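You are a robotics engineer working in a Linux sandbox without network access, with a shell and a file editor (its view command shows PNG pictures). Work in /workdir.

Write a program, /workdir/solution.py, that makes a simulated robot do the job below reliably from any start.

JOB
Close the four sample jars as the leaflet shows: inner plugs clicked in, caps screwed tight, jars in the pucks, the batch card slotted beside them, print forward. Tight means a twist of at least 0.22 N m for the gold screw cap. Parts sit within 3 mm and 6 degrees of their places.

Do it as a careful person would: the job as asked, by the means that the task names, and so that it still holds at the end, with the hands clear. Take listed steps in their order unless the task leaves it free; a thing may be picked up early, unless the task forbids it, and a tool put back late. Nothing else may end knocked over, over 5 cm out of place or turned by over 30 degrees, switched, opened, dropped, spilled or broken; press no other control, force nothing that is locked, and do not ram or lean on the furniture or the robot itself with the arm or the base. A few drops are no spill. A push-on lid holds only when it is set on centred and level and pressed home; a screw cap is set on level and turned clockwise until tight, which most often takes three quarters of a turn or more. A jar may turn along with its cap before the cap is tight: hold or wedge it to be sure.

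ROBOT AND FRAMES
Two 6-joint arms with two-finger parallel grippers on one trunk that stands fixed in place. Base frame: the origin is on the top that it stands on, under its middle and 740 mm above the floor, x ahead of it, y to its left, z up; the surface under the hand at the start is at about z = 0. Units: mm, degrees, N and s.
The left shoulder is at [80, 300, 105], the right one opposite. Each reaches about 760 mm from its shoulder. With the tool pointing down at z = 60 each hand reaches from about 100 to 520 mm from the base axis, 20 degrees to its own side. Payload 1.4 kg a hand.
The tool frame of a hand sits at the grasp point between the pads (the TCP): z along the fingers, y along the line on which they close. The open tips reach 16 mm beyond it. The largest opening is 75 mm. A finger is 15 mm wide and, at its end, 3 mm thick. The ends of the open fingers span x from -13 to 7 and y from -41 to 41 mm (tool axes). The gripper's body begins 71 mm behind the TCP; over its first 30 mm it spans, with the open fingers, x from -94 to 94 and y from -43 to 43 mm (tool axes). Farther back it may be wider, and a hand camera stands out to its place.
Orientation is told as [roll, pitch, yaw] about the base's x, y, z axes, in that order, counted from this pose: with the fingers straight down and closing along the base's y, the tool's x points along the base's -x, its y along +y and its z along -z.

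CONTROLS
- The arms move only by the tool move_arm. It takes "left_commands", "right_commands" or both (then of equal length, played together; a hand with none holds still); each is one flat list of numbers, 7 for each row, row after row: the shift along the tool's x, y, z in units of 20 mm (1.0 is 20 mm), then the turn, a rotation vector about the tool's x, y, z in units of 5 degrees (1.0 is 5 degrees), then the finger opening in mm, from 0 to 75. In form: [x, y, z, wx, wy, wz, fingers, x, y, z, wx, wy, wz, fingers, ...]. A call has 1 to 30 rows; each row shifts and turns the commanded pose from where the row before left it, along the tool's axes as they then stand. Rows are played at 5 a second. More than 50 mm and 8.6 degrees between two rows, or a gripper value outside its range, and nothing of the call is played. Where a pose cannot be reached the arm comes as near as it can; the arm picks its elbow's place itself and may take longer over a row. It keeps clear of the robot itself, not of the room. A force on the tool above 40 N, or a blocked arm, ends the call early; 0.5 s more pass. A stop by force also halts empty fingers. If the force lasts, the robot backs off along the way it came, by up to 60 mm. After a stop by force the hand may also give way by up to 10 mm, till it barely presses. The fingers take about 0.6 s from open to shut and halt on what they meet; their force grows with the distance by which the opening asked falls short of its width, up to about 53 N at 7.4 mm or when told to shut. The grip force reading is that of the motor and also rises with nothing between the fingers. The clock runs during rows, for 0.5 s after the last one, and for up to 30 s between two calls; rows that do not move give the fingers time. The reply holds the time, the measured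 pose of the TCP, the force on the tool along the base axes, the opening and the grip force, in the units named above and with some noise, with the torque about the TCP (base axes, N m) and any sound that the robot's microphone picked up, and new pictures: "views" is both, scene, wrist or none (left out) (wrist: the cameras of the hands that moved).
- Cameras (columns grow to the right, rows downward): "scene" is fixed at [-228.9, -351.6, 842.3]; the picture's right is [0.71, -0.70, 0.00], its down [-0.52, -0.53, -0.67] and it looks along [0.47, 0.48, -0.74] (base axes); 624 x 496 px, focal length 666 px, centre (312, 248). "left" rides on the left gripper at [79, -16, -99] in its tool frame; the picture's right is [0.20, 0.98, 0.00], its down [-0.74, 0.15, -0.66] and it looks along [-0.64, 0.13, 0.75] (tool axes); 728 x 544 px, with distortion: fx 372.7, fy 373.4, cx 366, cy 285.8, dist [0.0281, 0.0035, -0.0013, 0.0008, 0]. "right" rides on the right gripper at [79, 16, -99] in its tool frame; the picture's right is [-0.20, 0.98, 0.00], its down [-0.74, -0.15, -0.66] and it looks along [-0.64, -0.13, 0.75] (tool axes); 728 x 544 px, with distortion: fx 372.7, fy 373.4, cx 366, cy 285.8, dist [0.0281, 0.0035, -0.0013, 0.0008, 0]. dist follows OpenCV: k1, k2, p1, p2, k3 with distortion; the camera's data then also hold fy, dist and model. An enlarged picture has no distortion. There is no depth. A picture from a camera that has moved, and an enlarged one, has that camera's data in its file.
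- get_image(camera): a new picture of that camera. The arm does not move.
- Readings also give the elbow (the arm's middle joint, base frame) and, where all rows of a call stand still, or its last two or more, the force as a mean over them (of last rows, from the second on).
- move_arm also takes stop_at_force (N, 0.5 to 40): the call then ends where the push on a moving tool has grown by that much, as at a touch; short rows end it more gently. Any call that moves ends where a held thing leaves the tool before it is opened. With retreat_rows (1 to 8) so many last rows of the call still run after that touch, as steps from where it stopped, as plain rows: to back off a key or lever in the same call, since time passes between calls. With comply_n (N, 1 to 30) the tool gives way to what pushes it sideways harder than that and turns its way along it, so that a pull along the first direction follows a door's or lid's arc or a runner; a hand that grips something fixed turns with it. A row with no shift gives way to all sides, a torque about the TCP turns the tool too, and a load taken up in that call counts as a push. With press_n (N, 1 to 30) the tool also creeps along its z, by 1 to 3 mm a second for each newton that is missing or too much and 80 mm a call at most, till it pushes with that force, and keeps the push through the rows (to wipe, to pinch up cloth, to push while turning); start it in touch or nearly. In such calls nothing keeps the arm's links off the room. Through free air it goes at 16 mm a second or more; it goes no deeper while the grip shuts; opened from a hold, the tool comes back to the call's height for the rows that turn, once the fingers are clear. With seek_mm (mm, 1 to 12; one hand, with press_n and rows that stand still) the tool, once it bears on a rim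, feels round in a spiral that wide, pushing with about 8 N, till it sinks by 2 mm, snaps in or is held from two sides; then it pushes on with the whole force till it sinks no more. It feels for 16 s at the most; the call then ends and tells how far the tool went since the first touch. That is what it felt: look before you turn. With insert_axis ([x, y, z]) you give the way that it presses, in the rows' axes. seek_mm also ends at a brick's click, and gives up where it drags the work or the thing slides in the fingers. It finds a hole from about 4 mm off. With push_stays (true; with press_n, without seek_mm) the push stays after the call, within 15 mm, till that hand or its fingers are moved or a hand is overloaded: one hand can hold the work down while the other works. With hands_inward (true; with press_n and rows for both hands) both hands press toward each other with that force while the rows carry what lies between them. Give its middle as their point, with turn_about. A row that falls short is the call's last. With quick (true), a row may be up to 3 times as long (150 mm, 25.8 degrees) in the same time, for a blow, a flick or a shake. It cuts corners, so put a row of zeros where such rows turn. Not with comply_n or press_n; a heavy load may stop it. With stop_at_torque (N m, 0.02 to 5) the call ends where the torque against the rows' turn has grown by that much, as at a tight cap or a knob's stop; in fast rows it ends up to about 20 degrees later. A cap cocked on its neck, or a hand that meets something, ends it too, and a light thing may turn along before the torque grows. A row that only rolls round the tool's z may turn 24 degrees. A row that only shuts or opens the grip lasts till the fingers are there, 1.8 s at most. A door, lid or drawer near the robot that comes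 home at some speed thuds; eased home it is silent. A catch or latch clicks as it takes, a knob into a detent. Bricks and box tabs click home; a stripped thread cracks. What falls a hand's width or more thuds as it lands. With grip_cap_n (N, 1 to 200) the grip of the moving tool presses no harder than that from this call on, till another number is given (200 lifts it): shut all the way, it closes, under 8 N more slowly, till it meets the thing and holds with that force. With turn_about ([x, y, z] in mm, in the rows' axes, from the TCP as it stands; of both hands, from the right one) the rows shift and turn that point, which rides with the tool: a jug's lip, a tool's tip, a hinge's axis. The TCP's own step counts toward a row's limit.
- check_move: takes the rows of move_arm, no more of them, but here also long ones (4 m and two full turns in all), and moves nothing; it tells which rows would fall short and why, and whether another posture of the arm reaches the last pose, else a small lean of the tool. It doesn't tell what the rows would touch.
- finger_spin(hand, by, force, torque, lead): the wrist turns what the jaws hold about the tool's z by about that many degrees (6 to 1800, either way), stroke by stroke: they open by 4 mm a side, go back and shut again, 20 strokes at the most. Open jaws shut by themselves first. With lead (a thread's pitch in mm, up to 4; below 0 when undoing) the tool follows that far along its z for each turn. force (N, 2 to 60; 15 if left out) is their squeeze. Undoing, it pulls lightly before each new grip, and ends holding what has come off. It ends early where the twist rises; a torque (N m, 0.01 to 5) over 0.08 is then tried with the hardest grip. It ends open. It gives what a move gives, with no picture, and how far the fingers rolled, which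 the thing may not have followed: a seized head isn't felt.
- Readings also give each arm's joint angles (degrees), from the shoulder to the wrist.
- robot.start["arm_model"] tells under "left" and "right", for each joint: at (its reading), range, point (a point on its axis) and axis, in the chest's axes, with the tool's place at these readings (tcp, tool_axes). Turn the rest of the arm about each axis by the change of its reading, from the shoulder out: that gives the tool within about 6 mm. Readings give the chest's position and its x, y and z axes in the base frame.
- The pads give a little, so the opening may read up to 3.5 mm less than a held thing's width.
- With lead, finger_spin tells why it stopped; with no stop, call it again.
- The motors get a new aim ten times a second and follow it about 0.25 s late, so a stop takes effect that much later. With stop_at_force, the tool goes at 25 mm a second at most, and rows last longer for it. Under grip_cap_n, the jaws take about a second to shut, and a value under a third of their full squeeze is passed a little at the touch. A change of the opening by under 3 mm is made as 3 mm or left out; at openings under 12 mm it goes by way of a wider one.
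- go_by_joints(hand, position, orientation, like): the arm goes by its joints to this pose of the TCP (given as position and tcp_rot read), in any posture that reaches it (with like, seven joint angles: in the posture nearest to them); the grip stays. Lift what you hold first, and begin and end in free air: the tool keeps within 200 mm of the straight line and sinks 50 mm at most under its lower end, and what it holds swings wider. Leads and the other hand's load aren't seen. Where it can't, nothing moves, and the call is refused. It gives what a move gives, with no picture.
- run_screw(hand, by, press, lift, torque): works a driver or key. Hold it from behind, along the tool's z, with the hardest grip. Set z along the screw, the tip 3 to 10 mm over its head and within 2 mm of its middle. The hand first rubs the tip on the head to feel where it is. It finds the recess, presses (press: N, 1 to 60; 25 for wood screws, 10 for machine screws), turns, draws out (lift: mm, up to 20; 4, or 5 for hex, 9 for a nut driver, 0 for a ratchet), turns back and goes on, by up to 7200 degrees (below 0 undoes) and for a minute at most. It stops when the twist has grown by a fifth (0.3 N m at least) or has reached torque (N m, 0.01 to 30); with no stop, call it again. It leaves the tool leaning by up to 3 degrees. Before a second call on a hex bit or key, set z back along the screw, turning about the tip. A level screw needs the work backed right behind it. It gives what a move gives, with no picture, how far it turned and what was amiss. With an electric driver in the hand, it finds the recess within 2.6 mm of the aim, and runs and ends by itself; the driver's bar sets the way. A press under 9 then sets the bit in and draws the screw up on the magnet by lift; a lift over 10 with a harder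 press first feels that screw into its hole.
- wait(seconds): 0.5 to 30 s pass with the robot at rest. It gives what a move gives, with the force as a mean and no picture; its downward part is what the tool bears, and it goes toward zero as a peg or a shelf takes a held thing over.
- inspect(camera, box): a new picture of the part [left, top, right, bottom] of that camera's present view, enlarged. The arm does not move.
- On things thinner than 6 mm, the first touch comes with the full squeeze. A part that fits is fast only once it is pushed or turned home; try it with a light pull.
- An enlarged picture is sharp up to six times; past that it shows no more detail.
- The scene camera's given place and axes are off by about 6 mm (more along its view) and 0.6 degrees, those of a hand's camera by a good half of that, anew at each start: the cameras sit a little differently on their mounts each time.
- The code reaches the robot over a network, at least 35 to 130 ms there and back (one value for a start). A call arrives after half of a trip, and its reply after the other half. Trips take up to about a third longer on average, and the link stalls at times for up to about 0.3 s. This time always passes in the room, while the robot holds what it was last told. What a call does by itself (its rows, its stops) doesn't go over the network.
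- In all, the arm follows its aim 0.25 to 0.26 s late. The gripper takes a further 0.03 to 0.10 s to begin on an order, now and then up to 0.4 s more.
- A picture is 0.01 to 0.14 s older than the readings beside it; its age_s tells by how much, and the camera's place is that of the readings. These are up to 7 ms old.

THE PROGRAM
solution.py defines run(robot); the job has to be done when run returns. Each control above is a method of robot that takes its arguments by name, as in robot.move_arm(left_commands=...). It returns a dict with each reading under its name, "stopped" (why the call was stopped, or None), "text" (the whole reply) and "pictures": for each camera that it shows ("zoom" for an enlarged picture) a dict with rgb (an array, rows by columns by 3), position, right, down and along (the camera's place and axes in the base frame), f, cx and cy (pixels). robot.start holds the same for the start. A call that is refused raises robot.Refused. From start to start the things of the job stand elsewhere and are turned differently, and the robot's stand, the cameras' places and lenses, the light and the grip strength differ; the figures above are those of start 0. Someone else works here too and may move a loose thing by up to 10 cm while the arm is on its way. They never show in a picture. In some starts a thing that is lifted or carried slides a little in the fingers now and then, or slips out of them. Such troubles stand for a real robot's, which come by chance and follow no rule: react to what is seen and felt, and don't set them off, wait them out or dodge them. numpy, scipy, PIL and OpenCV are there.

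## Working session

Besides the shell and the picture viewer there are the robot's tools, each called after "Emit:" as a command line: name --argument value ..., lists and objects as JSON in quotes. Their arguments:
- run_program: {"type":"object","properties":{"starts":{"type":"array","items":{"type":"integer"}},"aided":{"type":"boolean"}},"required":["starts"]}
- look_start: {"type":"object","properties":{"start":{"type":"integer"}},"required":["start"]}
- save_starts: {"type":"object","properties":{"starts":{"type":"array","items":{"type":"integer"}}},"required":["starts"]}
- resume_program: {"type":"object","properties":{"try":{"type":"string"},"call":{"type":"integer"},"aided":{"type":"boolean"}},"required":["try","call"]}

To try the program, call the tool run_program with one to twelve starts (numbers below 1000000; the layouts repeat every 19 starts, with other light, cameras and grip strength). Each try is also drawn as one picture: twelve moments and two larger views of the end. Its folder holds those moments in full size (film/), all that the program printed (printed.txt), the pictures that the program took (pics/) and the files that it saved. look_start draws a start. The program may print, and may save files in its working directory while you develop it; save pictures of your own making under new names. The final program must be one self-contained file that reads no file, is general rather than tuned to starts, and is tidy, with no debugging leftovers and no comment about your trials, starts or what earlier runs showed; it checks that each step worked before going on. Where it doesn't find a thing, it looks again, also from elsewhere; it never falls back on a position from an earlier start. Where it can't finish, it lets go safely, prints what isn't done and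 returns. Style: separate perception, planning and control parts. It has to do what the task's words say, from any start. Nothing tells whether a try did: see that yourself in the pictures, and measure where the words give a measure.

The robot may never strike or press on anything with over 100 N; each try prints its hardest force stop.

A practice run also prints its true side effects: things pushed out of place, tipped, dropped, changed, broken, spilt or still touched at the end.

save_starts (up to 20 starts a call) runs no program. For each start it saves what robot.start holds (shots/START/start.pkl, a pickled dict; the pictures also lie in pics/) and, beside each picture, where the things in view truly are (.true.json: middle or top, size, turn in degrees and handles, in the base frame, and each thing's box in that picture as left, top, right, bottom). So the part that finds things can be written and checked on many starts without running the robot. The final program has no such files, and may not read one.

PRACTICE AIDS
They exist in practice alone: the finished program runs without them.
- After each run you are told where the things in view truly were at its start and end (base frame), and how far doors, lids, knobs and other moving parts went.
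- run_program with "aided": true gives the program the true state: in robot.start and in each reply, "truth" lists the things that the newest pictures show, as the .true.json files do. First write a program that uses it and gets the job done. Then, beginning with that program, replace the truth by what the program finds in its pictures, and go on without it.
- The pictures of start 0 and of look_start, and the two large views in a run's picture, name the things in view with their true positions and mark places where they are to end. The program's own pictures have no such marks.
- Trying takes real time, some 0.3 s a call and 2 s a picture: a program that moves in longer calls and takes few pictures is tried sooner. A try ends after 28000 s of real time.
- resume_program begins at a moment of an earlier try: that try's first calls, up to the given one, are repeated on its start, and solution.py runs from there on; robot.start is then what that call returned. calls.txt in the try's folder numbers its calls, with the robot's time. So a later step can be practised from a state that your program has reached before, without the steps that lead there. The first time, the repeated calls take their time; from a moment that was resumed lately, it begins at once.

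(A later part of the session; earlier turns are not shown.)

```bash
cd /workdir; cat src/10_geometry* src/20_vision* src/30_parts*
```

```text
import contextlib
import copy
import itertools
import math
from dataclasses import dataclass, field

import cv2
import numpy as np
from scipy.ndimage import gaussian_filter1d, map_coordinates, maximum_filter
from scipy.spatial.transform import Rotation

# =============================================================================
# Geometry (mm and degrees; a pose is a 4 x 4 matrix, a twist is shift + turn)
# =============================================================================

UP = np.array([0.0, 0.0, 1.0])
FINGERS_DOWN = np.diag([-1.0, 1.0, -1.0])


def turn(vector):
    """Rotation matrix of a rotation vector."""
    return cv2.Rodrigues(np.radians(np.asarray(vector, float)))[0]


def turn_vector(matrix):
    return np.degrees(Rotation.from_matrix(matrix).as_rotvec())


def pose(position=(0, 0, 0), rotation=None):
    result = np.eye(4)
    result[:3, 3] = position
    if rotation is not None:
        result[:3, :3] = rotation
    return result


def inverse(a):
    return pose(-a[:3, :3].T @ a[:3, 3], a[:3, :3].T)


def apply(a, points):
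    return np.asarray(points, float) @ a[:3, :3].T + a[:3, 3]


def shifted(a, shift):
    return pose(a[:3, 3] + shift, a[:3, :3])


def raised(a, height):
    return shifted(a, height * UP)


def twist_pose(twist):
    return pose(twist[:3], turn(twist[3:]))


def twist_between(a, b):
    """The twist, in the axes of pose a, that leads to pose b."""
    step = inverse(a) @ b
    return np.r_[step[:3, 3], turn_vector(step[:3, :3])]


def distance_and_angle(a, b):
    twist = twist_between(a, b)
    return np.linalg.norm(twist[:3]), np.linalg.norm(twist[3:])


def twist_transfer(a):
    """Matrix that rewrites a small twist of frame a as one of its parent frame."""
    rotation = a[:3, :3]
    result = np.zeros((6, 6))
    result[:3, :3] = result[3:, 3:] = rotation
    result[:3, 3:] = np.radians(np.cross(a[:3, 3], rotation.T).T)
    return result


def turned_about(a, point, vector):
    """Pose a, turned about a point; the point and the rotation vector are in the parent frame."""
    rotation = turn(vector)
    return pose(point + rotation @ (a[:3, 3] - point), rotation @ a[:3, :3])


def hand_rotation(heading, lean):
    """Fingers down, hand turned to a heading, fingertips swung forward by the lean."""
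    return turn([0, 0, heading]) @ turn([0, -lean, 0]) @ FINGERS_DOWN


def bearing(vector):
    return math.degrees(math.atan2(vector[1], vector[0]))


def direction(angle):
    return np.array([math.cos(math.radians(angle)), math.sin(math.radians(angle)), 0.0])


def wrapped(angle):
    return (angle + 180.0) % 360.0 - 180.0


def tilt_of(a):
    return math.degrees(math.acos(np.clip(a[2, 2], -1, 1)))


def levelled(a, height):
    """Pose a set upright, with its origin at a height."""
    return pose([a[0, 3], a[1, 3], height], turn([0, 0, bearing(a[:3, 0])]))


def gap(a, b):
    """Horizontal distance between two points."""
    return math.hypot(a[0] - b[0], a[1] - b[1])


def distances_to_segment(points, first, last):
    share = np.clip((points - first) @ (last - first) / ((last - first) @ (last - first)), 0, 1)
    return np.linalg.norm(points - first - share[:, None] * (last - first), axis=1)


def spread(*deviations):
    """Covariance with these standard deviations."""
    return np.diag(np.square(np.array(deviations, float)))


class Kinematics:
    """Forward and inverse kinematics of one arm, from the robot's own description."""

    JOINTS = [0, 1, 3, 4, 5, 6]

    def __init__(self, start, side):
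        model = start["arm_model"][side]
        chest = pose(start["chest position"], np.array(start["chest axes"]).T)
        self.zero = np.array(model["at"])[self.JOINTS]
        self.limits = np.array(model["range"])[self.JOINTS]
        self.points = apply(chest, np.array(model["point"])[self.JOINTS])
        axes = np.array(model["axis"])[self.JOINTS] @ chest[:3, :3].T
        self.axes = axes / np.linalg.norm(axes, axis=1)[:, None]
        tool_axes = Rotation.from_matrix(np.array(model["tool_axes"]).T).as_matrix()
        self.tool = chest @ pose(model["tcp"], tool_axes)
        self.base = self.points[0] * [1, 1, 0]
        self._measure_links()

    def _measure_links(self):
        """Link geometry in a reference posture: arm pointing ahead, wrist not swung aside."""
        self.reference = self.zero.copy()
        self.reference[0] -= (bearing(self.axes[1]) - 90.0) / self.axes[0, 2]
        self.reference[4] = self.limits[4].mean()
        tool, points, axes = self.chain(self.reference)
        centre = points[5] + axes[5] * ((points[4] - points[5]) @ axes[5])
        self.wrist_in_tool = apply(inverse(tool), centre)
        self.wrist_axes = np.array([axes[4], axes[1], np.cross(axes[4], axes[1])]).T
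        self.roll_sign = np.sign(axes[5] @ self.wrist_axes[:, 2])
        self.reference_rotation = tool[:3, :3]
        plane = [complex(p[2], p[0] - self.base[0]) for p in (*points[1:4], centre)]
        self.shoulder, self.links = plane[0], np.diff(plane)

    def chain(self, angles):
        """The tool's pose, and a point on and the direction of each joint's axis."""
        moved, points, axes = np.eye(4), [], []
        for point, axis, change in zip(self.points, self.axes, angles - self.zero):
            points.append(apply(moved, point))
            axes.append(moved[:3, :3] @ axis)
            moved = moved @ turned_about(np.eye(4), point, axis * change)
        return moved @ self.tool, np.array(points), np.array(axes)

    def solve(self, tool, zero_errors=0.0):
        """Joint angles for a tool pose (elbow up), and how many degrees they keep from their limits."""
        centre = apply(tool, self.wrist_in_tool) - self.base
        swing = bearing(centre)
        wrist = self.wrist_axes.T @ turn([0, 0, -swing]) @ tool[:3, :3] @ self.reference_rotation.T @ self.wrist_axes
        pitch = math.atan2(wrist[0, 2], wrist[2, 2])
        aside = math.asin(np.clip(-wrist[1, 2], -1, 1))
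        roll = math.atan2(wrist[1, 0], wrist[1, 1])
        reach = complex(centre[2], math.hypot(centre[0], centre[1])) - self.shoulder - self.links[2] * np.exp(1j * pitch)
        upper, fore = abs(self.links[0]), abs(self.links[1])
        cosine = (abs(reach) ** 2 - upper ** 2 - fore ** 2) / (2 * upper * fore)
        bend = math.acos(np.clip(cosine, -1, 1))
        upper_angle = np.angle(reach) - math.atan2(fore * math.sin(bend), upper + fore * math.cos(bend))
        first = upper_angle - np.angle(self.links[0])
        second = upper_angle + bend - np.angle(self.links[1])
        changes = np.degrees([0, first, second - first, pitch - second, aside, roll * self.roll_sign])
        changes[0] = swing * self.axes[0, 2]
        angles = wrapped(self.reference + changes - zero_errors)
        margin = min((angles - self.limits[:, 0]).min(), (self.limits[:, 1] - angles).min(), math.degrees(bend) - 18.0)
        return angles, margin if abs(cosine) <= 1 else -90.0


# =============================================================================
# Perception: pictures, outlines, and fitting one to the other
# =============================================================================

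class View:
    """One picture with its lens and the pose that its camera is believed to have."""

    def __init__(self, picture):
        self.rgb = picture["rgb"]
        self.image = cv2.GaussianBlur(self.rgb.astype(np.float32), (0, 0), 0.7)
        self.size = np.array(self.rgb.shape[1::-1])
        self.focal = np.array([picture["f"], picture.get("fy", picture["f"])], float)
        self.centre = np.array([picture["cx"], picture["cy"]]) - 0.5
        self.distortion = np.array(picture.get("dist", [0] * 5), float)
        axes = np.array([picture["right"], picture["down"], picture["along"]]).T
        self.told_pose = pose(picture["position"], Rotation.from_matrix(axes).as_matrix())
        self.pose = self.told_pose
        self.hidden = np.zeros(self.rgb.shape[:2], bool)

    def pixels(self, local):
        """Pixels of points given in the camera's frame; points behind it land far outside."""
        depth = np.maximum(local[..., 2], 1.0)
        x, y = np.clip(local[..., 0] / depth, -3, 3), np.clip(local[..., 1] / depth, -3, 3)
        k1, k2, p1, p2 = self.distortion[:4]
        r2 = x * x + y * y
        gain = 1 + k1 * r2 + k2 * r2 * r2
        bent = np.stack([x * gain + 2 * p1 * x * y + p2 * (r2 + 2 * x * x),
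                         y * gain + p1 * (r2 + 2 * y * y) + 2 * p2 * x * y], -1)
        return np.where(local[..., 2:] > 1.0, bent * self.focal + self.centre, -1e4)

    def project(self, points):
        return self.pixels(apply(inverse(self.pose), points))

    def shows(self, pixels, border=2):
        """Which pixels lie in the picture and are not hidden by the camera's own hand."""
        inside = ((pixels >= border) & (pixels < self.size - 1 - border)).all(-1)
        index = np.clip(pixels, 0, self.size - 1).astype(int)
        return inside & ~self.hidden[index[..., 1], index[..., 0]]

    def sample(self, pixels):
        flat = pixels.reshape(-1, 2)[:, ::-1].T
        planes = [map_coordinates(self.image[..., c], flat, order=1, mode="nearest") for c in range(3)]
        return np.stack(planes, -1).reshape(pixels.shape[:-1] + (3,))

    def colours(self, points):
        """Colours at those of the points that the picture shows."""
        pixels = self.project(points)
        return self.sample(pixels[self.shows(pixels)])


@dataclass
class Outline:
    """Points on a thing's visible edges.

    `across` points over the edge, along the surface; `step` is +1 where it gets
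    brighter that way, -1 where it gets darker and 0 where either may happen.
    """
    points: np.ndarray
    along: np.ndarray
    across: np.ndarray
    step: np.ndarray

    @classmethod
    def joined(cls, parts):
        return cls(*(np.concatenate([getattr(p, name) for p in parts]) for name in cls.__annotations__))

    @classmethod
    def circle(cls, centre, radius, step=0, count=72):
        angles = (np.arange(count) + 0.5) * 2 * np.pi / count
        outward = np.c_[np.cos(angles), np.sin(angles), np.zeros(count)]
        return cls(np.add(centre, radius * outward), np.cross(UP, outward), outward, np.full(count, step))

    @classmethod
    def line(cls, first, last, across, step=0, spacing=2.5):
        span = np.subtract(last, first)
        count = max(2, round(np.linalg.norm(span) / spacing))
        points = first + np.linspace(0, 1, count)[:, None] * span
        along = np.tile(span / np.linalg.norm(span), (count, 1))
        return cls(points, along, np.tile(np.asarray(across, float), (count, 1)), np.full(count, step))

    def where(self, keep):
        return Outline(self.points[keep], self.along[keep], self.across[keep], self.step[keep])

    def facing(self, eye, low, high=1.0):
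        """The points whose `across` is turned toward the eye by a cosine between low and high."""
        toward = (eye - self.points) * [1, 1, 0]
        cosine = (toward * self.across).sum(1) / np.maximum(np.linalg.norm(toward, axis=1), 1e-6)
        return self.where((cosine >= low) & (cosine <= high))

    def clear_of(self, eye, cylinders):
        """The points that no upright cylinder (x, y, radius, bottom, top) hides from the eye."""
        keep = np.ones(len(self.points), bool)
        ray = eye - self.points
        flat = np.maximum((ray[:, :2] ** 2).sum(1), 1e-6)
        for x, y, radius, bottom, top in cylinders:
            enter, leave = [np.clip((z - self.points[:, 2]) / ray[:, 2], 0, 1) for z in (bottom, top)]
            offset = np.array([x, y]) - self.points[:, :2]
            nearest = np.clip((offset * ray[:, :2]).sum(1) / flat, enter, leave)
            keep &= (np.linalg.norm(offset - nearest[:, None] * ray[:, :2], axis=1) > radius) | (leave <= enter)
        return self.where(keep)


@dataclass
class Fit:
    """A thing's pose in the camera's frame, and how well the picture bears it out."""
    in_camera: np.ndarray
    information: np.ndarray
    support: float
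    count: int

    def good(self, support, count):
        return self.support >= support and self.count >= count


class EdgeFitter:
    """Moves an outline until it lies on the edges of a picture."""

    WEAKEST_EDGE = 1.5      # grey levels per pixel
    EDGE_NOISE = 0.35       # pixels
    INDEPENDENT_POINTS = 60

    def __init__(self, view, outline_for):
        """`outline_for(eye)` gives the outline as seen from a point in the thing's own frame."""
        self.view, self.outline_for = view, outline_for

    def _visible(self, in_camera):
        outline = self.outline_for(inverse(in_camera)[:3, 3])
        outline = outline.where(self.view.shows(self.view.pixels(apply(in_camera, outline.points)), border=4))
        at, ahead, beyond = [self.view.pixels(apply(in_camera, outline.points + 0.1 * offset))
                             for offset in (0.0, outline.along, outline.across)]
        normal = (ahead - at)[:, ::-1] * [1, -1]
        normal /= np.maximum(np.linalg.norm(normal, axis=1), 1e-9)[:, None]
        normal *= np.where(((beyond - at) * normal).sum(1) < 0, -1, 1)[:, None]
        return outline, at, normal

    def _edge_strength(self, outline, at, normal, offsets):
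        profile = self.view.sample(at[:, None] + normal[:, None] * offsets[None, :, None])
        spacing = offsets[1] - offsets[0]
        slope = gaussian_filter1d(profile, 0.5 / spacing, axis=1, order=1, mode="nearest") / spacing
        either_way = np.sqrt((slope ** 2).mean(2))
        return np.where(outline.step[:, None] == 0, either_way, slope.mean(2) * outline.step[:, None])

    def _jacobian(self, in_camera, points, normal):
        local = apply(in_camera, points)
        scaled = normal * self.view.focal / local[:, 2:]
        pull = np.c_[scaled, -(scaled * local[:, :2]).sum(1) / local[:, 2]] @ in_camera[:3, :3]
        return np.c_[pull, np.radians(np.cross(points, pull))]

    def search(self, guess, spans, stride):
        """The best of a grid of shifts of the guess, up to `spans` along the thing's axes."""
        outline, at, normal = self._visible(guess)
        if len(at) < 10:
            return guess
        grid = [np.arange(-(span // stride), span // stride + 1) * stride for span in spans]
        shifts = np.stack(np.meshgrid(*grid), -1).reshape(-1, 3)
        moves = self._jacobian(guess, outline.points, normal)[:, :3] @ shifts.T
        reach = math.ceil(min(np.abs(moves).max(), 60.0)) + 2
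        strength = self._edge_strength(outline, at, normal, np.arange(-reach, reach + 0.1, 0.5))
        strength = gaussian_filter1d(strength / (np.abs(strength) + 6.0), 1.5, axis=1)
        index = np.clip(np.round((moves + reach) * 2).astype(int), 0, strength.shape[1] - 1)
        return guess @ pose(shifts[np.take_along_axis(strength, index, 1).sum(0).argmax()])

    def refine(self, guess, covariance, first=None, reaches=(5.0, 4.0, 3.0, 2.0, 2.0, 1.5)):
        """Robust least squares on the edges near the outline; `covariance` is that of the guess."""
< truncated lines 351-463 >
...side, 0], 1, 1.7) for a, b in zip(back, back[1:])]
        edges.append(Outline.line(corner(4.6, 0.4, FINGER_TIP), corner(4.6, 1.2, FINGER_TIP), UP, 1, 0.2))
    return Outline.joined(edges)


def hand_mask(view, tool_in_camera, opening):
    """The pixels that the hand covers in its own camera's picture, with a small margin."""
    sections = [(FINGER_TIP, 5, -8, 3.5), (-12, 6, -31, 7.5), (-42, 8, -52, 23), (-72, 8, -60, 30)]
    solids = [[(x, y, z) for x in (-60, 12) for y in np.arange(-70, 71, 20) for z in (-62, -80)]]
    for side in (-1, 1):
        for pair in zip(sections, sections[1:]):
            solids.append([(x, side * (opening / 2 + y), z) for z, back, front, thickness in pair
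                           for x, y in ((back, 0), (back, thickness), (front, 0))])
    mask = np.zeros(view.hidden.shape, np.uint8)
    for solid in solids:
        corners = view.pixels(apply(tool_in_camera, solid))
        cv2.fillConvexPoly(mask, cv2.convexHull(corners.round().astype(np.int32)), 1)
    return cv2.dilate(mask, np.ones((9, 9), np.uint8)) > 0


# ------------------------------------------------------------ finding things

WORK_AREA = (30.0, 680.0, -560.0, 760.0)
RACK_AREA = (240.0, 600.0, -420.0, 660.0)


def brightness(colours):
    return np.mean(colours, -1)


def warmth(colours):
    """How much redder than blue, on a log scale, so that a colour cast only shifts it."""
    return np.log((colours[..., 0] + 8.0) / (colours[..., 2] + 8.0))


class TopView:
    """A picture laid onto a level plane; rows run along x, columns along y."""

    def __init__(self, view, height, area, cell=1.5):
        self.cell = cell
        self.points = np.stack(np.meshgrid(np.arange(area[0], area[1], cell), np.arange(area[2], area[3], cell),
                                           [height], indexing="ij"), -1)[:, :, 0]
        pixels = view.project(self.points).astype(np.float32)
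        self.shown = view.shows(pixels)
        self.colour = cv2.GaussianBlur(cv2.remap(view.image, pixels, None, cv2.INTER_LINEAR), (0, 0), 0.6)

    def ring_response(self, rings):
        """How well each cell suits as the centre of these (radius, step) brightness edges."""
        grey = brightness(self.colour)
        slopes = np.stack([cv2.Sobel(grey, cv2.CV_32F, 0, 1), cv2.Sobel(grey, cv2.CV_32F, 1, 0)]) / 8
        slopes *= cv2.erode(self.shown.astype(np.uint8), np.ones((5, 5), np.uint8)) / (np.hypot(*slopes) + 3.0)
        half = int(max(radius for radius, _ in rings) / self.cell) + 4
        offsets = np.mgrid[-half:half + 1, -half:half + 1] * self.cell
        distance = np.hypot(*offsets) + 1e-6
        kernel = sum(step * np.exp(-0.5 * ((distance - radius) / 1.3) ** 2) for radius, step in rings)
        kernel /= np.abs(kernel).sum()
        return sum(cv2.filter2D(s, -1, kernel * o / distance, borderType=cv2.BORDER_CONSTANT)
                   for s, o in zip(slopes, offsets))

    def peaks(self, response, least, most):
        found = np.argwhere((response == maximum_filter(response, round(20 / self.cell))) & (response > least))
        found = sorted(map(tuple, found), key=lambda cell: -response[cell])
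        return [self.points[cell] for cell in found[:most]]


def ring_colours(view, part, radii, height):
    rings = [Outline.circle(height * UP, radius, count=32).points for radius in radii]
    return view.colours(apply(part, np.concatenate(rings)))


def looks_like_jar(view, part, table):
    cream = ring_colours(view, part, (6, 11, 16), 31.5)
    if len(cream) < 30:
        return False
    light = brightness(cream)
    return (0.1 < np.median(warmth(cream)) - warmth(table) < 0.6 and np.median(light) > 1.15 * brightness(table)
            and np.percentile(light, 10) > 0.7 * np.median(light))


def looks_like_plug(view, part, table):
    flange = ring_colours(view, part, (19.8,), PLUG_HEIGHT)
    return (len(flange) >= 10 and abs(np.median(warmth(flange)) - warmth(table) - 0.1) < 0.3
            and np.percentile(brightness(flange), 20) > 1.15 * brightness(table))


def looks_like_cap(view, part, table):
    top = ring_colours(view, part, (10, 16, 21), 18.0)
    wall = Outline.circle([0, 0, 0], CAP_RADIUS).facing(apply(inverse(part), view.pose[:3, 3]), 0.4).points
    side = view.colours(apply(part, np.concatenate([wall + z * UP for z in (5, 8, 11)])))
    return any(len(gold) >= 15 and np.median(warmth(gold)) - warmth(table) > 0.45 for gold in (top, side))


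@dataclass(frozen=True)
class Kind:
    """What is known of a kind of part. Heights over the table are those of its underside."""
    name: str
    count: int
    radius: float
    height: float
    stands_at: float        # where it is laid out
    seat: float             # where it ends up in the rack
    entry: float            # how far over its seat it may first touch
    lowered_to: float       # the height over its seat that the hand aims at to set it down
    proud: float            # how far over its seat it may be then
    play: float             # and how far aside
    seen_within: tuple      # how far aside, how high and how tilted it may seem when seated
    grip_width: float
    grip_opening: float
    grip_force: float
    tips_at: float          # height of the fingertips over its underside
    outline: object
    held_outline: object
    least_support: float
    slides_by: tuple = (2, 2, 3, 4, 4, 0.01)    # in the fingers, as deviations of a twist
    looks_right: object = None
    rings: tuple = ()       # (radius, step) of the edges in its top face
    ring_height: float = 0.0
    first_turn: float = 0.0     # by which the hand that sets it in the rack turns it


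JAR = Kind("jar", 4, JAR_RADIUS, JAR_HEIGHT, stands_at=0.0,
           seat=PUCK_FLOOR, entry=12.0, lowered_to=-3.5, proud=5.0, play=2.5, seen_within=(4.0, 6.0, 6.0),
           grip_width=54.0, grip_opening=75.0, grip_force=30.0, tips_at=16.0,
           outline=jar_outline, held_outline=jar_outline, least_support=0.65, looks_right=looks_like_jar,
           rings=((19.3, -1),), ring_height=31.2)
PLUG = Kind("plug", 4, PLUG_RADIUS, PLUG_HEIGHT, stands_at=PEDESTAL_HEIGHT,
            seat=66.5, entry=4.5, lowered_to=1.0, proud=6.0, play=2.2, seen_within=(2.5, 2.8, 3.0),
            grip_width=44.6, grip_opening=60.0, grip_force=15.0, tips_at=2.9,
            outline=plug_outline, held_outline=plug_outline, least_support=0.8, looks_right=looks_like_plug,
            rings=((22.5, -1), (17.0, 0.6)), ring_height=PLUG_HEIGHT)
CAP = Kind("cap", 4, CAP_RADIUS, CAP_HEIGHT, stands_at=0.0,
           seat=57.5, entry=16.5, lowered_to=-1.5, proud=5.5, play=2.8, seen_within=(3.5, 6.0, 4.0),
           grip_width=56.0, grip_opening=72.0, grip_force=40.0, tips_at=5.0,
           outline=cap_outline, held_outline=held_cap_outline, least_support=0.6, looks_right=looks_like_cap,
           rings=((28.0, -1), (24.0, 0.5)), ring_height=CAP_HEIGHT, first_turn=60.0)
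CARD = Kind("card", 1, 31.0, CARD_HEIGHT, stands_at=CARD_FOOT,
            seat=12.0, entry=15.5, lowered_to=-2.0, proud=4.0, play=3.5, seen_within=(3.0, 3.0, 6.0),
            grip_width=2.0, grip_opening=44.0, grip_force=25.0, tips_at=27.0,
            outline=card_outline, held_outline=held_card_outline, least_support=0.8,
            slides_by=(0.4, 2.5, 2.5, 4, 0.4, 0.4))
KINDS = (JAR, PLUG, CAP, CARD)


@dataclass(eq=False)
class Thing:
    """A loose part: its kind, where it stands, and how well it was seen there (0 to 1)."""
    kind: object
    pose: np.ndarray
    quality: float

    @property
    def position(self):
        return self.pose[:3, 3]


def table_colour(view):
    """The commonest colour of the work area, which is mostly bare table in front of the rack."""
    top = TopView(view, 0.0, WORK_AREA, 6.0)
    in_front = top.shown & (top.points[..., 0] < 370.0)
    colours = top.colour[in_front if in_front.sum() > 300 else top.shown]
    if len(colours) < 20:
        return np.median(view.image.reshape(-1, 3), 0)
    features = np.c_[np.log(brightness(colours) + 8) / 0.25, warmth(colours) / 0.06]
    some = features[::max(1, len(features) // 150)]
    near = np.linalg.norm(features[:, None] - some, axis=2) < 1
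    return np.median(colours[near[:, near.sum(0).argmax()]], 0)


def distinct(things, apart=35.0):
    """Of things seen at one place, the best seen."""
    kept = []
    for thing in sorted(things, key=lambda t: -t.quality):
        if all(gap(thing.position, other.position) > apart for other in kept):
            kept.append(thing)
    return kept


def sighting_quality(view, fit):
    """Near things seen steeply from above are the best known; 0 for those too far off to trust."""
    way = view.pose[:3, 3] - (view.pose @ fit.in_camera)[:3, 3]
    distance = np.linalg.norm(way)
    return fit.support * (1 - distance / 1500) if distance < 520 and way[2] > 0.5 * distance else 0.0


def area_around(point, half):
    return (max(WORK_AREA[0], point[0] - half), min(WORK_AREA[1], point[0] + half),
            max(WORK_AREA[2], point[1] - half), min(WORK_AREA[3], point[1] + half))


def find_round_parts(view, kind, area, height, most=16):
    """All upright parts of a kind that stand at a height in an area of the picture."""
    table, fitter, things = table_colour(view), EdgeFitter(view, kind.outline), []
    top = TopView(view, height + kind.ring_height, area)
    for point in top.peaks(top.ring_response(kind.rings), 0.17, most):
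        guess = fitter.search(inverse(view.pose) @ pose([point[0], point[1], height]), (18, 18, 0), 1.5)
        fit = fitter.refine(guess, spread(3, 3, 1.0, 0.4, 0.4, 0.01), reaches=(4.0, 3.0, 2.0, 1.5))
        found = view.pose @ fit.in_camera
        if fit.good(kind.least_support, 45) and sighting_quality(view, fit) and kind.looks_right(view, found, table):
            things.append(Thing(kind, levelled(found, height), sighting_quality(view, fit)))
    return distinct(things)


def rack_candidate(view, table):
    """The best place for four rings in a row with the black slot at their right end, and its score."""
    top = TopView(view, PUCK_TOP, RACK_AREA, 3.0)
    rings = top.ring_response(((37.0, -1), (28.0, 1)))
    black = top.shown & (brightness(TopView(view, SLOT_TOP - 6, RACK_AREA, 3.0).colour) < 0.45 * brightness(table))
    black = cv2.blur(black.astype(np.float32), (17, 3))
    candidates = []
    for yaw in np.arange(-30.0, 30.1, 1.5):
        def seen_from_middle(field_, place):
            dx, dy, _ = turn([0, 0, yaw]) @ place / top.cell
            return cv2.warpAffine(field_, np.float32([[1, 0, -dy], [0, 1, -dx]]), field_.shape[::-1])
        score = sum(seen_from_middle(rings, puck) for puck in PUCKS) + 0.25 * seen_from_middle(black, SLOT)
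        cell = np.unravel_index(score.argmax(), score.shape)
        candidates.append((score[cell], pose(top.points[cell] * [1, 1, 0], turn([0, 0, yaw]))))
    return max(candidates, key=lambda c: c[0])


def find_rack(view):
    """The rack in the picture of a camera whose tilt is known only to several degrees."""
    table, tilted, guesses = table_colour(view), copy.copy(view), []
    for tilt in itertools.product(np.arange(-7.5, 7.6, 2.5), repeat=2):
        if math.hypot(*tilt) < 8.0:
            tilted.pose = turned_about(view.pose, view.pose[:3, 3], [*tilt, 0])
            score, rack = rack_candidate(tilted, table)
            guesses.append((score, inverse(tilted.pose) @ rack))
    fitter = EdgeFitter(view, rack_outline)
    fits = [fitter.refine(guess, spread(8, 8, 15, 3, 3, 3), reaches=(7.0, 5.0, 5.0, 4.0, 3.0, 2.0, 2.0, 1.5))
            for _, guess in sorted(guesses, key=lambda g: -g[0])[:4]]
    best = max(fits, key=lambda fit: fit.count)
    tops = view.pixels(apply(best.in_camera, np.array(PUCKS) + PUCK_TOP * UP))
    block = view.pixels(apply(best.in_camera, [SLOT + [4.5, y, SLOT_TOP - 4] for y in range(-24, 25, 6)]))
    block = view.sample(block[view.shows(block)])
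    if len(block) >= 4:
        in_step = np.median(brightness(block)) < 0.6 * brightness(table)
    else:
        in_step = view.shows(tops, border=20).all()
    return best if in_step and best.good(0.72, 300) else None


def is_yellow(colours, table):
    """Which colours have far less blue than the grey table, but about as much green."""
    green = np.log((colours[..., 1] + 8.0) / (colours[..., 0] + 8.0) * (table[0] + 8.0) / (table[1] + 8.0))
    return (warmth(colours) - warmth(table) > 0.8) & (green > -0.45)


def find_card(view, area):
    """The card in its stand: the upright rectangle that best covers a yellow patch.

    Its x axis points from the face that bears the white bar code label to the plain one.
    """
    table = table_colour(view)
    yellow = is_yellow(view.image, table) & ~view.hidden
    black = brightness(view.image) < 0.5 * brightness(table)
    top = TopView(view, CARD_FOOT + 48, area, 2.0)
    pixels = np.clip(view.project(top.points), 0, view.size - 1).astype(int)
    patch = cv2.GaussianBlur((yellow[pixels[..., 1], pixels[..., 0]] & top.shown).astype(np.float32), (0, 0), 4.0)

    def grid(ys, zs):
        return np.array([[0, y, z] for y in ys for z in zs], float)
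    face = grid(np.linspace(-27.5, 27.5, 9), np.linspace(44, 67, 5))
    beside = np.r_[grid((-34, 34), np.linspace(26, 68, 7)), grid(np.linspace(-28, 28, 9), (76,))]
    stand = grid(np.linspace(-32, 32, 9), (0, 8))
    shifts = np.array([[x, y, 0] for x in range(-24, 25, 3) for y in range(-24, 25, 3)], float)

    def share(mask, points):
        pixels = view.project(points)
        shown = view.shows(pixels)
        index = np.clip(pixels, 0, view.size - 1).round().astype(int)
        return (mask[index[..., 1], index[..., 0]] & shown).sum(-1) / np.maximum(shown.sum(-1), 0.6 * shown.shape[-1])

    candidates = []
    for point in top.peaks(patch, 0.15, 10):
        places = shifts + [point[0], point[1], CARD_FOOT]
        for yaw in range(-90, 90, 6):
            at = [places[:, None] + points @ turn([0, 0, yaw]).T for points in (face, beside, stand)]
            score = share(yellow, at[0]) - share(yellow, at[1]) + share(black, at[2])
            candidates.append((score.max(), pose(places[score.argmax()], turn([0, 0, yaw]))))
    score, guess = max(candidates, key=lambda c: c[0], default=(0, None))
    if score < 1.15:
        return []
    fitter = EdgeFitter(view, card_outline)
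    fit = fitter.refine(inverse(view.pose) @ guess, spread(4, 4, 0.5, 0.3, 0.5, 8), reaches=(7.0, 5.0, 4.0, 3.0, 2.0, 1.5))
    if not fit.good(0.8, 60) or not sighting_quality(view, fit):
        return []
    found = levelled(view.pose @ fit.in_camera, CARD_FOOT)
    eye = apply(inverse(found), view.pose[:3, 3])
    if abs(eye[0]) < 0.25 * np.linalg.norm(eye):
        return []
    printed = share(~yellow & ~view.hidden, apply(found, grid(range(-16, 17, 2), (26, 28, 30)))) > 0.3
    if printed != (eye[0] < 0):
        found = found @ pose(rotation=turn([0, 0, 180]))
    return [Thing(CARD, found, sighting_quality(view, fit))]
```

```bash
cd /workdir; sed -n 160,188p src/20_vision.py; sed -n 1,100p src/30_parts.py; cat src/40_calibration.py src/50_scene.py
```

```text
        strength = self._edge_strength(outline, at, normal, np.arange(-reach, reach + 0.1, 0.5))
        strength = gaussian_filter1d(strength / (np.abs(strength) + 6.0), 1.5, axis=1)
        index = np.clip(np.round((moves + reach) * 2).astype(int), 0, strength.shape[1] - 1)
        return guess @ pose(shifts[np.take_along_axis(strength, index, 1).sum(0).argmax()])

    def refine(self, guess, covariance, first=None, reaches=(5.0, 4.0, 3.0, 2.0, 2.0, 1.5)):
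        """Robust least squares on the edges near the outline; `covariance` is that of the guess."""
        current = guess if first is None else first
        prior = np.linalg.inv(covariance)
        for reach in reaches:
            outline, at, normal = self._visible(current)
            if len(at) < 10:
                return Fit(guess, np.zeros((6, 6)), 0.0, 0)
            offsets = np.arange(-reach - 0.75, reach + 0.8, 0.25)
            strength = self._edge_strength(outline, at, normal, offsets)
            peak = (strength[:, 1:-1] >= strength[:, :-2]) & (strength[:, 1:-1] > strength[:, 2:])
            merit = np.where(peak, strength[:, 1:-1], 0.0) * np.exp(-0.5 * (offsets[1:-1] / reach) ** 2)
            found = merit.max(1) > self.WEAKEST_EDGE
            miss = offsets[1:-1][merit.argmax(1)]
            jacobian = self._jacobian(current, outline.points, normal)
            worth = found * min(1.0, self.INDEPENDENT_POINTS / max(found.sum(), 1)) / self.EDGE_NOISE ** 2
            back, change = twist_between(current, guess), np.zeros(6)
            for _ in range(4):
                weight = worth / (1 + ((miss - jacobian @ change) / (0.3 * reach)) ** 2)
                information = jacobian.T @ (jacobian * weight[:, None])
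                change = np.linalg.solve(information + prior, jacobian.T @ (weight * miss) + prior @ back)
            current = current @ twist_pose(change)
        close = found & (np.abs(miss - jacobian @ change) < 0.8)
        return Fit(current, information, close.mean(), int(close.sum()))


# ----------------------------------------------------------------- the parts
# A part's frame has its origin in the middle of its underside, z up.

JAR_RADIUS, JAR_HEIGHT = 27.0, 41.0
PLUG_RADIUS, PLUG_HEIGHT, PLUG_FLOOR = 22.3, 7.0, 1.2
CAP_RADIUS, CAP_HEIGHT = 28.0, 21.0
PEDESTAL_HEIGHT = 20.0
CARD_WIDTH, CARD_HEIGHT, CARD_FOOT = 60.0, 70.0, 12.0
STAND_HEIGHT = 28.0

# The rack's frame: on the table under the middle of the four pucks, x away from its front.
PUCK_PITCH, PUCK_TOP, PUCK_FLOOR = 84.0, 41.0, 30.0
PUCKS = [np.array([0.0, (1.5 - k) * PUCK_PITCH, 0.0]) for k in range(4)]
SLOT, SLOT_TOP, SLOT_HALF = np.array([0.0, -212.0, 0.0]), 27.5, (7.5, 36.0)
PLATE_TOP, RACK_HALF_WIDTH, RACK_ENDS = 5.6, 45.5, (-271.5, 200.0)
STACK_TOP = 80.0

FINGER_TIP = 16.0


def jar_outline(eye):
    """The glass hardly shows, so this is the outline of the cream in it."""
    top = Outline.circle([0, 0, 31.2], 19.0)
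    shoulder = Outline.circle([0, 0, 23.4], 22.35).clear_of(eye, [(0, 0, 19.5, 24, 31.2)])
    return Outline.joined([top, shoulder, Outline.circle([0, 0, 9.4], 22.3, -1).facing(eye, 0.35)])


def plug_outline(eye):
    return Outline.joined([Outline.circle([0, 0, PLUG_HEIGHT], PLUG_RADIUS).facing(eye, -1, -0.1),
                           Outline.circle([0, 0, 5.7], PLUG_RADIUS).facing(eye, 0.1),
                           Outline.circle([0, 0, PLUG_HEIGHT], 17.4, 1, 56),
                           Outline.circle([0, 0, PLUG_HEIGHT], 4.2, -1, 16)])


def cap_outline(eye):
    return Outline.joined([Outline.circle([0, 0, CAP_HEIGHT], 24.3),
                           Outline.circle([0, 0, 20.3], 27.3).facing(eye, -1, 0.0),
                           Outline.circle([0, 0, 16.0], 27.45).facing(eye, 0.35)])


def held_cap_outline(eye):
    """Against a light background the rim shows poorly, so the edges of the gold are taken too."""
    return Outline.joined([cap_outline(eye), Outline.circle([0, 0, 16.9], 24.05).facing(eye, -1, -0.3),
                           Outline.circle([0, 0, 0], 27.3).facing(eye, 0.5)])


def card_outline(eye, lowest=24.0):
    """Top and side edges of the card's face (x is its normal), down to a height."""
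    toward, half = (1.0 if eye[0] > 0 else -1.0), CARD_WIDTH / 2
    edges = [Outline.line([-toward, -half + 1, CARD_HEIGHT], [-toward, half - 1, CARD_HEIGHT], UP, spacing=1.5)]
    for side in (-1, 1):
        face = -toward if eye[1] * side > half else toward
        edges.append(Outline.line([face, side * half, lowest], [face, side * half, CARD_HEIGHT - 1], [0, side, 0], spacing=1.5))
    return Outline.joined(edges)


def held_card_outline(eye):
    toward, half = (1.0 if eye[0] > 0 else -1.0), CARD_WIDTH / 2
    return Outline.joined([card_outline(eye, 0.0),
                           Outline.line([toward, -half + 1, 0], [toward, half - 1, 0], -UP, spacing=1.5)])


def rack_outline(eye, cylinders=()):
    edges = []
    for puck in PUCKS:
        edges += [Outline.circle(puck + PUCK_TOP * UP, 36.4), Outline.circle(puck + PUCK_TOP * UP, 29.55, count=48),
                  Outline.circle(puck + 39.0 * UP, 27.45)]
    for axis, side in ((0, -1), (0, 1), (1, -1)):
        outward, along = side * np.eye(3)[axis], np.eye(3)[1 - axis] * (SLOT_HALF[1 - axis] - 2)
        middle = SLOT + outward * SLOT_HALF[axis]
        middle[2] = PLATE_TOP if (eye - middle) @ outward > 0 else SLOT_TOP
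        edges.append(Outline.line(middle - along, middle + along, outward, 1))
    across, end = RACK_HALF_WIDTH, RACK_ENDS[0]
    edges += [Outline.line([side * across, end + 3, PLATE_TOP], [side * across, end + 88, PLATE_TOP], [side, 0, 0], -1, 4.0)
              for side in (-1, 1)]
    edges.append(Outline.line([3 - across, end, PLATE_TOP], [across - 3, end, PLATE_TOP], [0, -1, 0], -1, 4.0))
    return Outline.joined(edges).clear_of(eye, cylinders)


def fingers_outline(opening):
    """The fingers as their own hand's camera sees them, in the tool's frame."""
    edges = []
    for side in (-1, 1):
        def corner(x, thickness, z):
            return np.array([x, side * (opening / 2 + 0.55 + thickness), z])
        slope = [corner(-9.0, 0, 15), corner(-19.55, 0, 3), corner(-35.3, 0, -20)]
        back = [corner(4.65, 2.85, 14), corner(5.55, 6.85, -12.2), corner(6.35, 15.5, -35)]
        edges += [Outline.line(a, b, [-1, 0, 1], 1, 1.7) for a, b in zip(slope, slope[1:])]
        edges += [Outline.line(a, b, [0, side, 0], 1, 1.7) for a, b in zip(back, back[1:])]
        edges.append(Outline.line(corner(4.6, 0.4, FINGER_TIP), corner(4.6, 1.2, FINGER_TIP), UP, 1, 0.2))
    return Outline.joined(edges)


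def hand_mask(view, tool_in_camera, opening):
    """The pixels that the hand covers in its own camera's picture, with a small margin."""
    sections = [(FINGER_TIP, 5, -8, 3.5), (-12, 6, -31, 7.5), (-42, 8, -52, 23), (-72, 8, -60, 30)]
    solids = [[(x, y, z) for x in (-60, 12) for y in np.arange(-70, 71, 20) for z in (-62, -80)]]
    for side in (-1, 1):


# ---------------------------------------------- where a hand and its camera truly are

class Calibration:
    """Kalman filter for the difference between an arm's readings and its true pose.

    The state holds the joints' zero errors, their sag under the arm's weight, their
    play, and small twists of the arm's base and of the hand on the wrist.
    """

    ZERO, SAG, PLAY, BASE, HAND = slice(0, 6), slice(6, 9), slice(9, 15), slice(15, 21), slice(21, 27)
    PLAY_DEGREES = np.array([0.12, 0.08, 0.08, 0.15, 0.15, 0.15])

    def __init__(self, kinematics):
        self.kinematics = kinematics
        self.state = np.zeros(27)
        self.state[self.SAG] = 0.35, 0.35, 0.15
        self.covariance = spread(0.5, 0.5, 0.6, 3, 2, 2.5, 0.3, 0.3, 0.3, *self.PLAY_DEGREES,
                                 25, 25, 2.5, 0.3, 0.3, 2.5, 0.6, 0.6, 0.6, 0.4, 0.4, 0.4)
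        self.angles = kinematics.zero.copy()

    def _joint_errors(self, angles, state):
        tool, points, axes = self.kinematics.chain(angles)
        masses = ((points[3], 1.0), ((points[5] + tool[:3, 3]) / 2, 1.0))
        errors = state[self.ZERO] + state[self.PLAY]
        for joint in (1, 2, 3):
            moment = sum(np.cross(at - points[joint], -mass * UP) @ axes[joint] for at, mass in masses)
            errors[joint] += state[self.SAG][joint - 1] * moment / (700.0, 500.0, 150.0)[joint - 1]
        return errors

    def _base(self, state):
        base = pose(self.kinematics.base)
        return base @ twist_pose(state[self.BASE]) @ inverse(base)

    def true_pose(self, reading, state=None):
        state = self.state if state is None else state
        angles = self.kinematics.solve(reading)[0]
        tool = self.kinematics.chain(angles + self._joint_errors(angles, state))[0]
        return self._base(state) @ tool @ twist_pose(state[self.HAND])

    def reading_for(self, tool):
        """The pose that the arm has to read for the hand to be truly at `tool`."""
        reading = tool
        for _ in range(3):
            reading = reading @ inverse(self.true_pose(reading)) @ tool
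        return reading

    def posture_for(self, tool):
        """Roughly the joint angles that put the hand truly at `tool`, and their margin."""
        unbent = inverse(self._base(self.state)) @ tool @ twist_pose(-self.state[self.HAND])
        return self.kinematics.solve(unbent, self.state[self.ZERO])

    def _sensitivity(self, reading):
        here = self.true_pose(reading)
        return np.array([twist_between(here, self.true_pose(reading, self.state + 0.01 * unit)) / 0.01
                         for unit in np.eye(len(self.state))]).T

    def uncertainty(self, reading, place):
        """Covariance of where the hand's camera will see a place, as a twist in that place's axes."""
        sensitivity = twist_transfer(inverse(place) @ self.true_pose(reading)) @ self._sensitivity(reading)
        return sensitivity @ self.covariance @ sensitivity.T

    def moved_to(self, reading):
        """A joint that has turned may lie anywhere in its play again."""
        angles = self.kinematics.solve(reading)[0]
        kept = np.ones(len(self.state))
        kept[self.PLAY] = np.exp(-np.abs(angles - self.angles) / 12.0 - 0.02)
        self.angles = angles
        self.state *= kept
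        self.covariance *= np.outer(kept, kept)
        self.covariance[self.PLAY, self.PLAY] += np.diag((1 - kept[self.PLAY] ** 2) * self.PLAY_DEGREES ** 2)

    def learn(self, reading, place, in_tool, information, least_error):
        """Take in that a known place was seen at a pose in the tool's frame.

        `information` is that of the fit and `least_error` the covariance of what a fit
        cannot tell, both in the place's axes.
        """
        information = information - information @ np.linalg.solve(information + np.linalg.inv(least_error), information)
        transfer = twist_transfer(inverse(in_tool))
        information = transfer.T @ information @ transfer
        prior, weight = self.state.copy(), np.linalg.inv(self.covariance)
        for _ in range(3):
            sensitivity = self._sensitivity(reading)
            miss = twist_between(self.true_pose(reading), place @ inverse(in_tool))
            self.covariance = np.linalg.inv(weight + sensitivity.T @ information @ sensitivity)
            self.state = self.state + self.covariance @ (sensitivity.T @ information @ miss + weight @ (prior - self.state))


class HandView(View):
    """A picture of a hand's camera, placed in the world by that arm's calibration."""

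    def __init__(self, picture, calibration, reading, tool_in_camera, width):
        super().__init__(picture)
        self.calibration, self.reading, self.tool_in_camera = calibration, reading, tool_in_camera
        self.hidden = hand_mask(self, tool_in_camera, width)
        self._place_camera()

    def _place_camera(self):
        self.tool = self.calibration.true_pose(self.reading)
        self.pose = self.tool @ inverse(self.tool_in_camera)

    def in_tool(self, fit):
        return inverse(self.tool_in_camera) @ fit.in_camera

    def measure(self, outline_for, place, slack, focus=(0, 0, 0)):
        """Fit a thing that stands about `slack` (deviations of a twist) from a place."""
        deviations = np.sqrt(np.diag(self.calibration.uncertainty(self.reading, place @ pose(focus))))
        spans = np.clip(3 * np.hypot(deviations[:3], slack[:3]), 2.0, 24.0)
        covariance = 4 * self.calibration.uncertainty(self.reading, place) + spread(*slack)
        fitter, guess = EdgeFitter(self, outline_for), inverse(self.pose) @ place
        return fitter.refine(guess, covariance, fitter.search(guess, spans, spans.max() / 8))

    def measure_held(self, outline_for, in_tool, slack):
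        """Fit a thing that the fingers hold: at a pose in the tool's frame, or slid by about `slack`."""
        fitter, guess, spans = EdgeFitter(self, outline_for), self.tool_in_camera @ in_tool, 2.5 * np.array(slack[:3])
        unmoved = fitter.refine(guess, spread(*slack) / 9.0, reaches=(3.0, 2.0, 2.0, 1.5))
        slid = fitter.refine(guess, spread(*slack), fitter.search(guess, spans, spans.max() / 8))
        return slid if slid.count > 1.08 * unmoved.count else unmoved

    def trust(self, fit, place, least_error, focus=(0, 0, 0)):
        """Correct the arm's calibration, given that the fitted thing truly stands at a place."""
        focus = pose(focus)
        transfer = twist_transfer(focus)
        self.calibration.learn(self.reading, place @ focus, self.in_tool(fit) @ focus,
                               transfer.T @ fit.information @ transfer, spread(*least_error))
        self._place_camera()


# ------------------------------------------------------------ what is where

# What a fit cannot tell of a thing's pose. A loose thing may stand anywhere, but stands upright.
RACK_ERROR = (0.15, 0.15, 0.25, 0.1, 0.1, 0.05)
STANDING_ERROR = (1e3, 1e3, 0.6, 0.8, 0.8, 1e3)
CARD_ERROR = (1e3, 1e3, 0.8, 2.0, 1e3, 1e3)


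def cylinders_around(kind, part):
    """Upright cylinders (x, y, radius, top) that hold a part."""
    top = part[2, 3] + kind.height
    if kind is CARD:
        return [(*apply(part, [0, y, 0])[:2], 5.0, top) for y in range(-27, 28, 6)]
    return [(*part[:2, 3], kind.radius, top)]


def cylinders_under(kind, part):
    """The same for what a part is laid out on: the card's stand, a plug's corner of its board."""
    if kind is CARD:
        return [(*apply(part, [0, y, 0])[:2], 25.0, STAND_HEIGHT) for y in (-24, 0, 24)]
    return [(*part[:2, 3], 47.0, PEDESTAL_HEIGHT)] if part[2, 3] == PEDESTAL_HEIGHT else []


class Scene:
    """The rack, what has been put into it, and the loose things around it."""

    def __init__(self):
        self.rack = None
        self.things = []
        self.seated = []        # (kind, index of its place in the rack)
        self.emptied = []       # cylinders around the stands that parts were taken from

    def of_kind(self, kind):
        return [thing for thing in self.things if thing.kind is kind]

    def unaccounted(self, kind):
        return kind.count - len(self.of_kind(kind)) - sum(each is kind for each, _ in self.seated)

    def seat(self, kind, index):
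        """Where a part belongs; the card's print then faces the rack's front."""
        return self.rack @ pose((SLOT if kind is CARD else PUCKS[index]) + kind.seat * UP)

    def on_rack(self, point, border=0.0):
        x, y, _ = apply(inverse(self.rack), point)
        return abs(x) < RACK_HALF_WIDTH + border and RACK_ENDS[0] - border < y < RACK_ENDS[1] + border

    def obstacles(self, but=None):
        """Upright cylinders (x, y, radius, top) around everything, except what stands at one place."""
        groups = [(thing.position, cylinders_around(thing.kind, thing.pose) + cylinders_under(thing.kind, thing.pose))
                  for thing in self.things]
        groups += [(self.seat(*each)[:3, 3], cylinders_around(each[0], raised(self.seat(*each), 2.0))) for each in self.seated]
        groups += [(cylinder[:2], [cylinder]) for cylinder in self.emptied]
        if self.rack is not None:
            groups += [(centre, [(*centre[:2], 44.0, PUCK_TOP)]) for centre in apply(self.rack, PUCKS)]
            block = apply(self.rack, [SLOT + [0, y, 0] for y in range(-28, 29, 14)])
            groups.append((block[2], [(x, y, 10.0, SLOT_TOP) for x, y, _ in block]))
        kept = [cylinder for centre, group in groups if but is None or gap(centre, but) > 20.0 for cylinder in group]
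        return np.array(kept).reshape(-1, 4)

    # ---- the rack as the landmark of both hands

    def acquire(self, view):
        """Search the whole picture for the rack; its first sighting fixes the world's frame."""
        fit = find_rack(view)
        if fit and self.rack is None:
            seen = view.pose @ fit.in_camera
            upright = turn_vector(levelled(seen, 0.0)[:3, :3] @ seen[:3, :3].T)
            self.rack = levelled(turned_about(seen, view.tool[:3, 3], upright), 0.0)
        if fit:
            view.trust(fit, self.rack, RACK_ERROR)
        return fit is not None

    def locate(self, view, in_the_way=()):
        """Correct an arm's calibration by the part of the rack that its camera sees."""
        cylinders = [(*PUCKS[index][:2], CAP_RADIUS + 1, PUCK_FLOOR + 1, kind.seat + kind.height + 2)
                     for kind, index in self.seated if kind is not CARD]
        for thing in [*self.things, *in_the_way]:
            part = inverse(self.rack) @ thing.pose
            cylinders += [(x, y, radius + 2, part[2, 3] - 2, top + 2) for x, y, radius, top in cylinders_around(thing.kind, part)]
        middle = apply(inverse(self.rack), view.tool[:3, 3])
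        focus = min(PUCKS + [SLOT], key=lambda place: gap(place, middle)) + PUCK_TOP * UP
        fit = view.measure(lambda eye: rack_outline(eye, cylinders), self.rack, (0.5, 0.5, 0.5, 0.2, 0.2, 0.2), focus)
        if fit.good(0.6, 70) or fit.good(0.7, 35):
            view.trust(fit, self.rack, RACK_ERROR, focus)

    # ---- loose things

    def take_in(self, view):
        """Note the loose things that a picture shows."""
        area, seen = area_around(view.pose[:3, 3], 450.0), []
        for kind in KINDS:
            if sum(each is kind for each, _ in self.seated) == kind.count:
                continue
            if kind is CARD:
                seen += find_card(view, area)
            else:
                seen += [thing for height in {kind.stands_at, 0.0} for thing in find_round_parts(view, kind, area, height)]
        self.things = distinct(self.things + [thing for thing in seen if not self.on_rack(thing.position)])

    def confirm(self, view, thing):
        """Measure a thing from close by; tells whether it is still about where it was."""
        card = thing.kind is CARD
        fit = view.measure(thing.kind.outline, thing.pose, (3, 3, 0.3, 0.2, 1.5, 4) if card else (3, 3, 0.3, 0.2, 0.2, 0.01))
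        if not fit.good(thing.kind.least_support - 0.1, 30):
            return False
        height = thing.position[2]
        view.trust(fit, levelled(view.pose @ fit.in_camera, height), CARD_ERROR if card else STANDING_ERROR)
        thing.pose = levelled(view.pose @ fit.in_camera, height)
        return True

    def measure_seated(self, view, kind, index):
        """The pose of the part that lies at or about a place in the rack, or None if none shows there."""
        yaw = 2.0 if kind is CARD else 0.01
        snug, loose = (view.measure(kind.outline, self.seat(kind, index), (*[shift] * 3, tilt, tilt, yaw))
                       for shift, tilt in ((0.8, 1.0), (3.0, 6.0)))
        fit = loose if loose.count > 1.08 * snug.count else snug
        return view.pose @ fit.in_camera if fit.good(kind.least_support - 0.1, 30) else None

    def lies_well(self, part, kind, index):
        """Whether a measured part is level and down at its place, as far as a picture can tell."""
        seat, (aside, above, tilt) = self.seat(kind, index), kind.seen_within
        return gap(part[:3, 3], seat[:3, 3]) < aside and part[2, 3] < seat[2, 3] + above and tilt_of(part) < tilt

    def take_away(self, thing):
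        self.things.remove(thing)
        self.emptied += cylinders_under(thing.kind, thing.pose)
```

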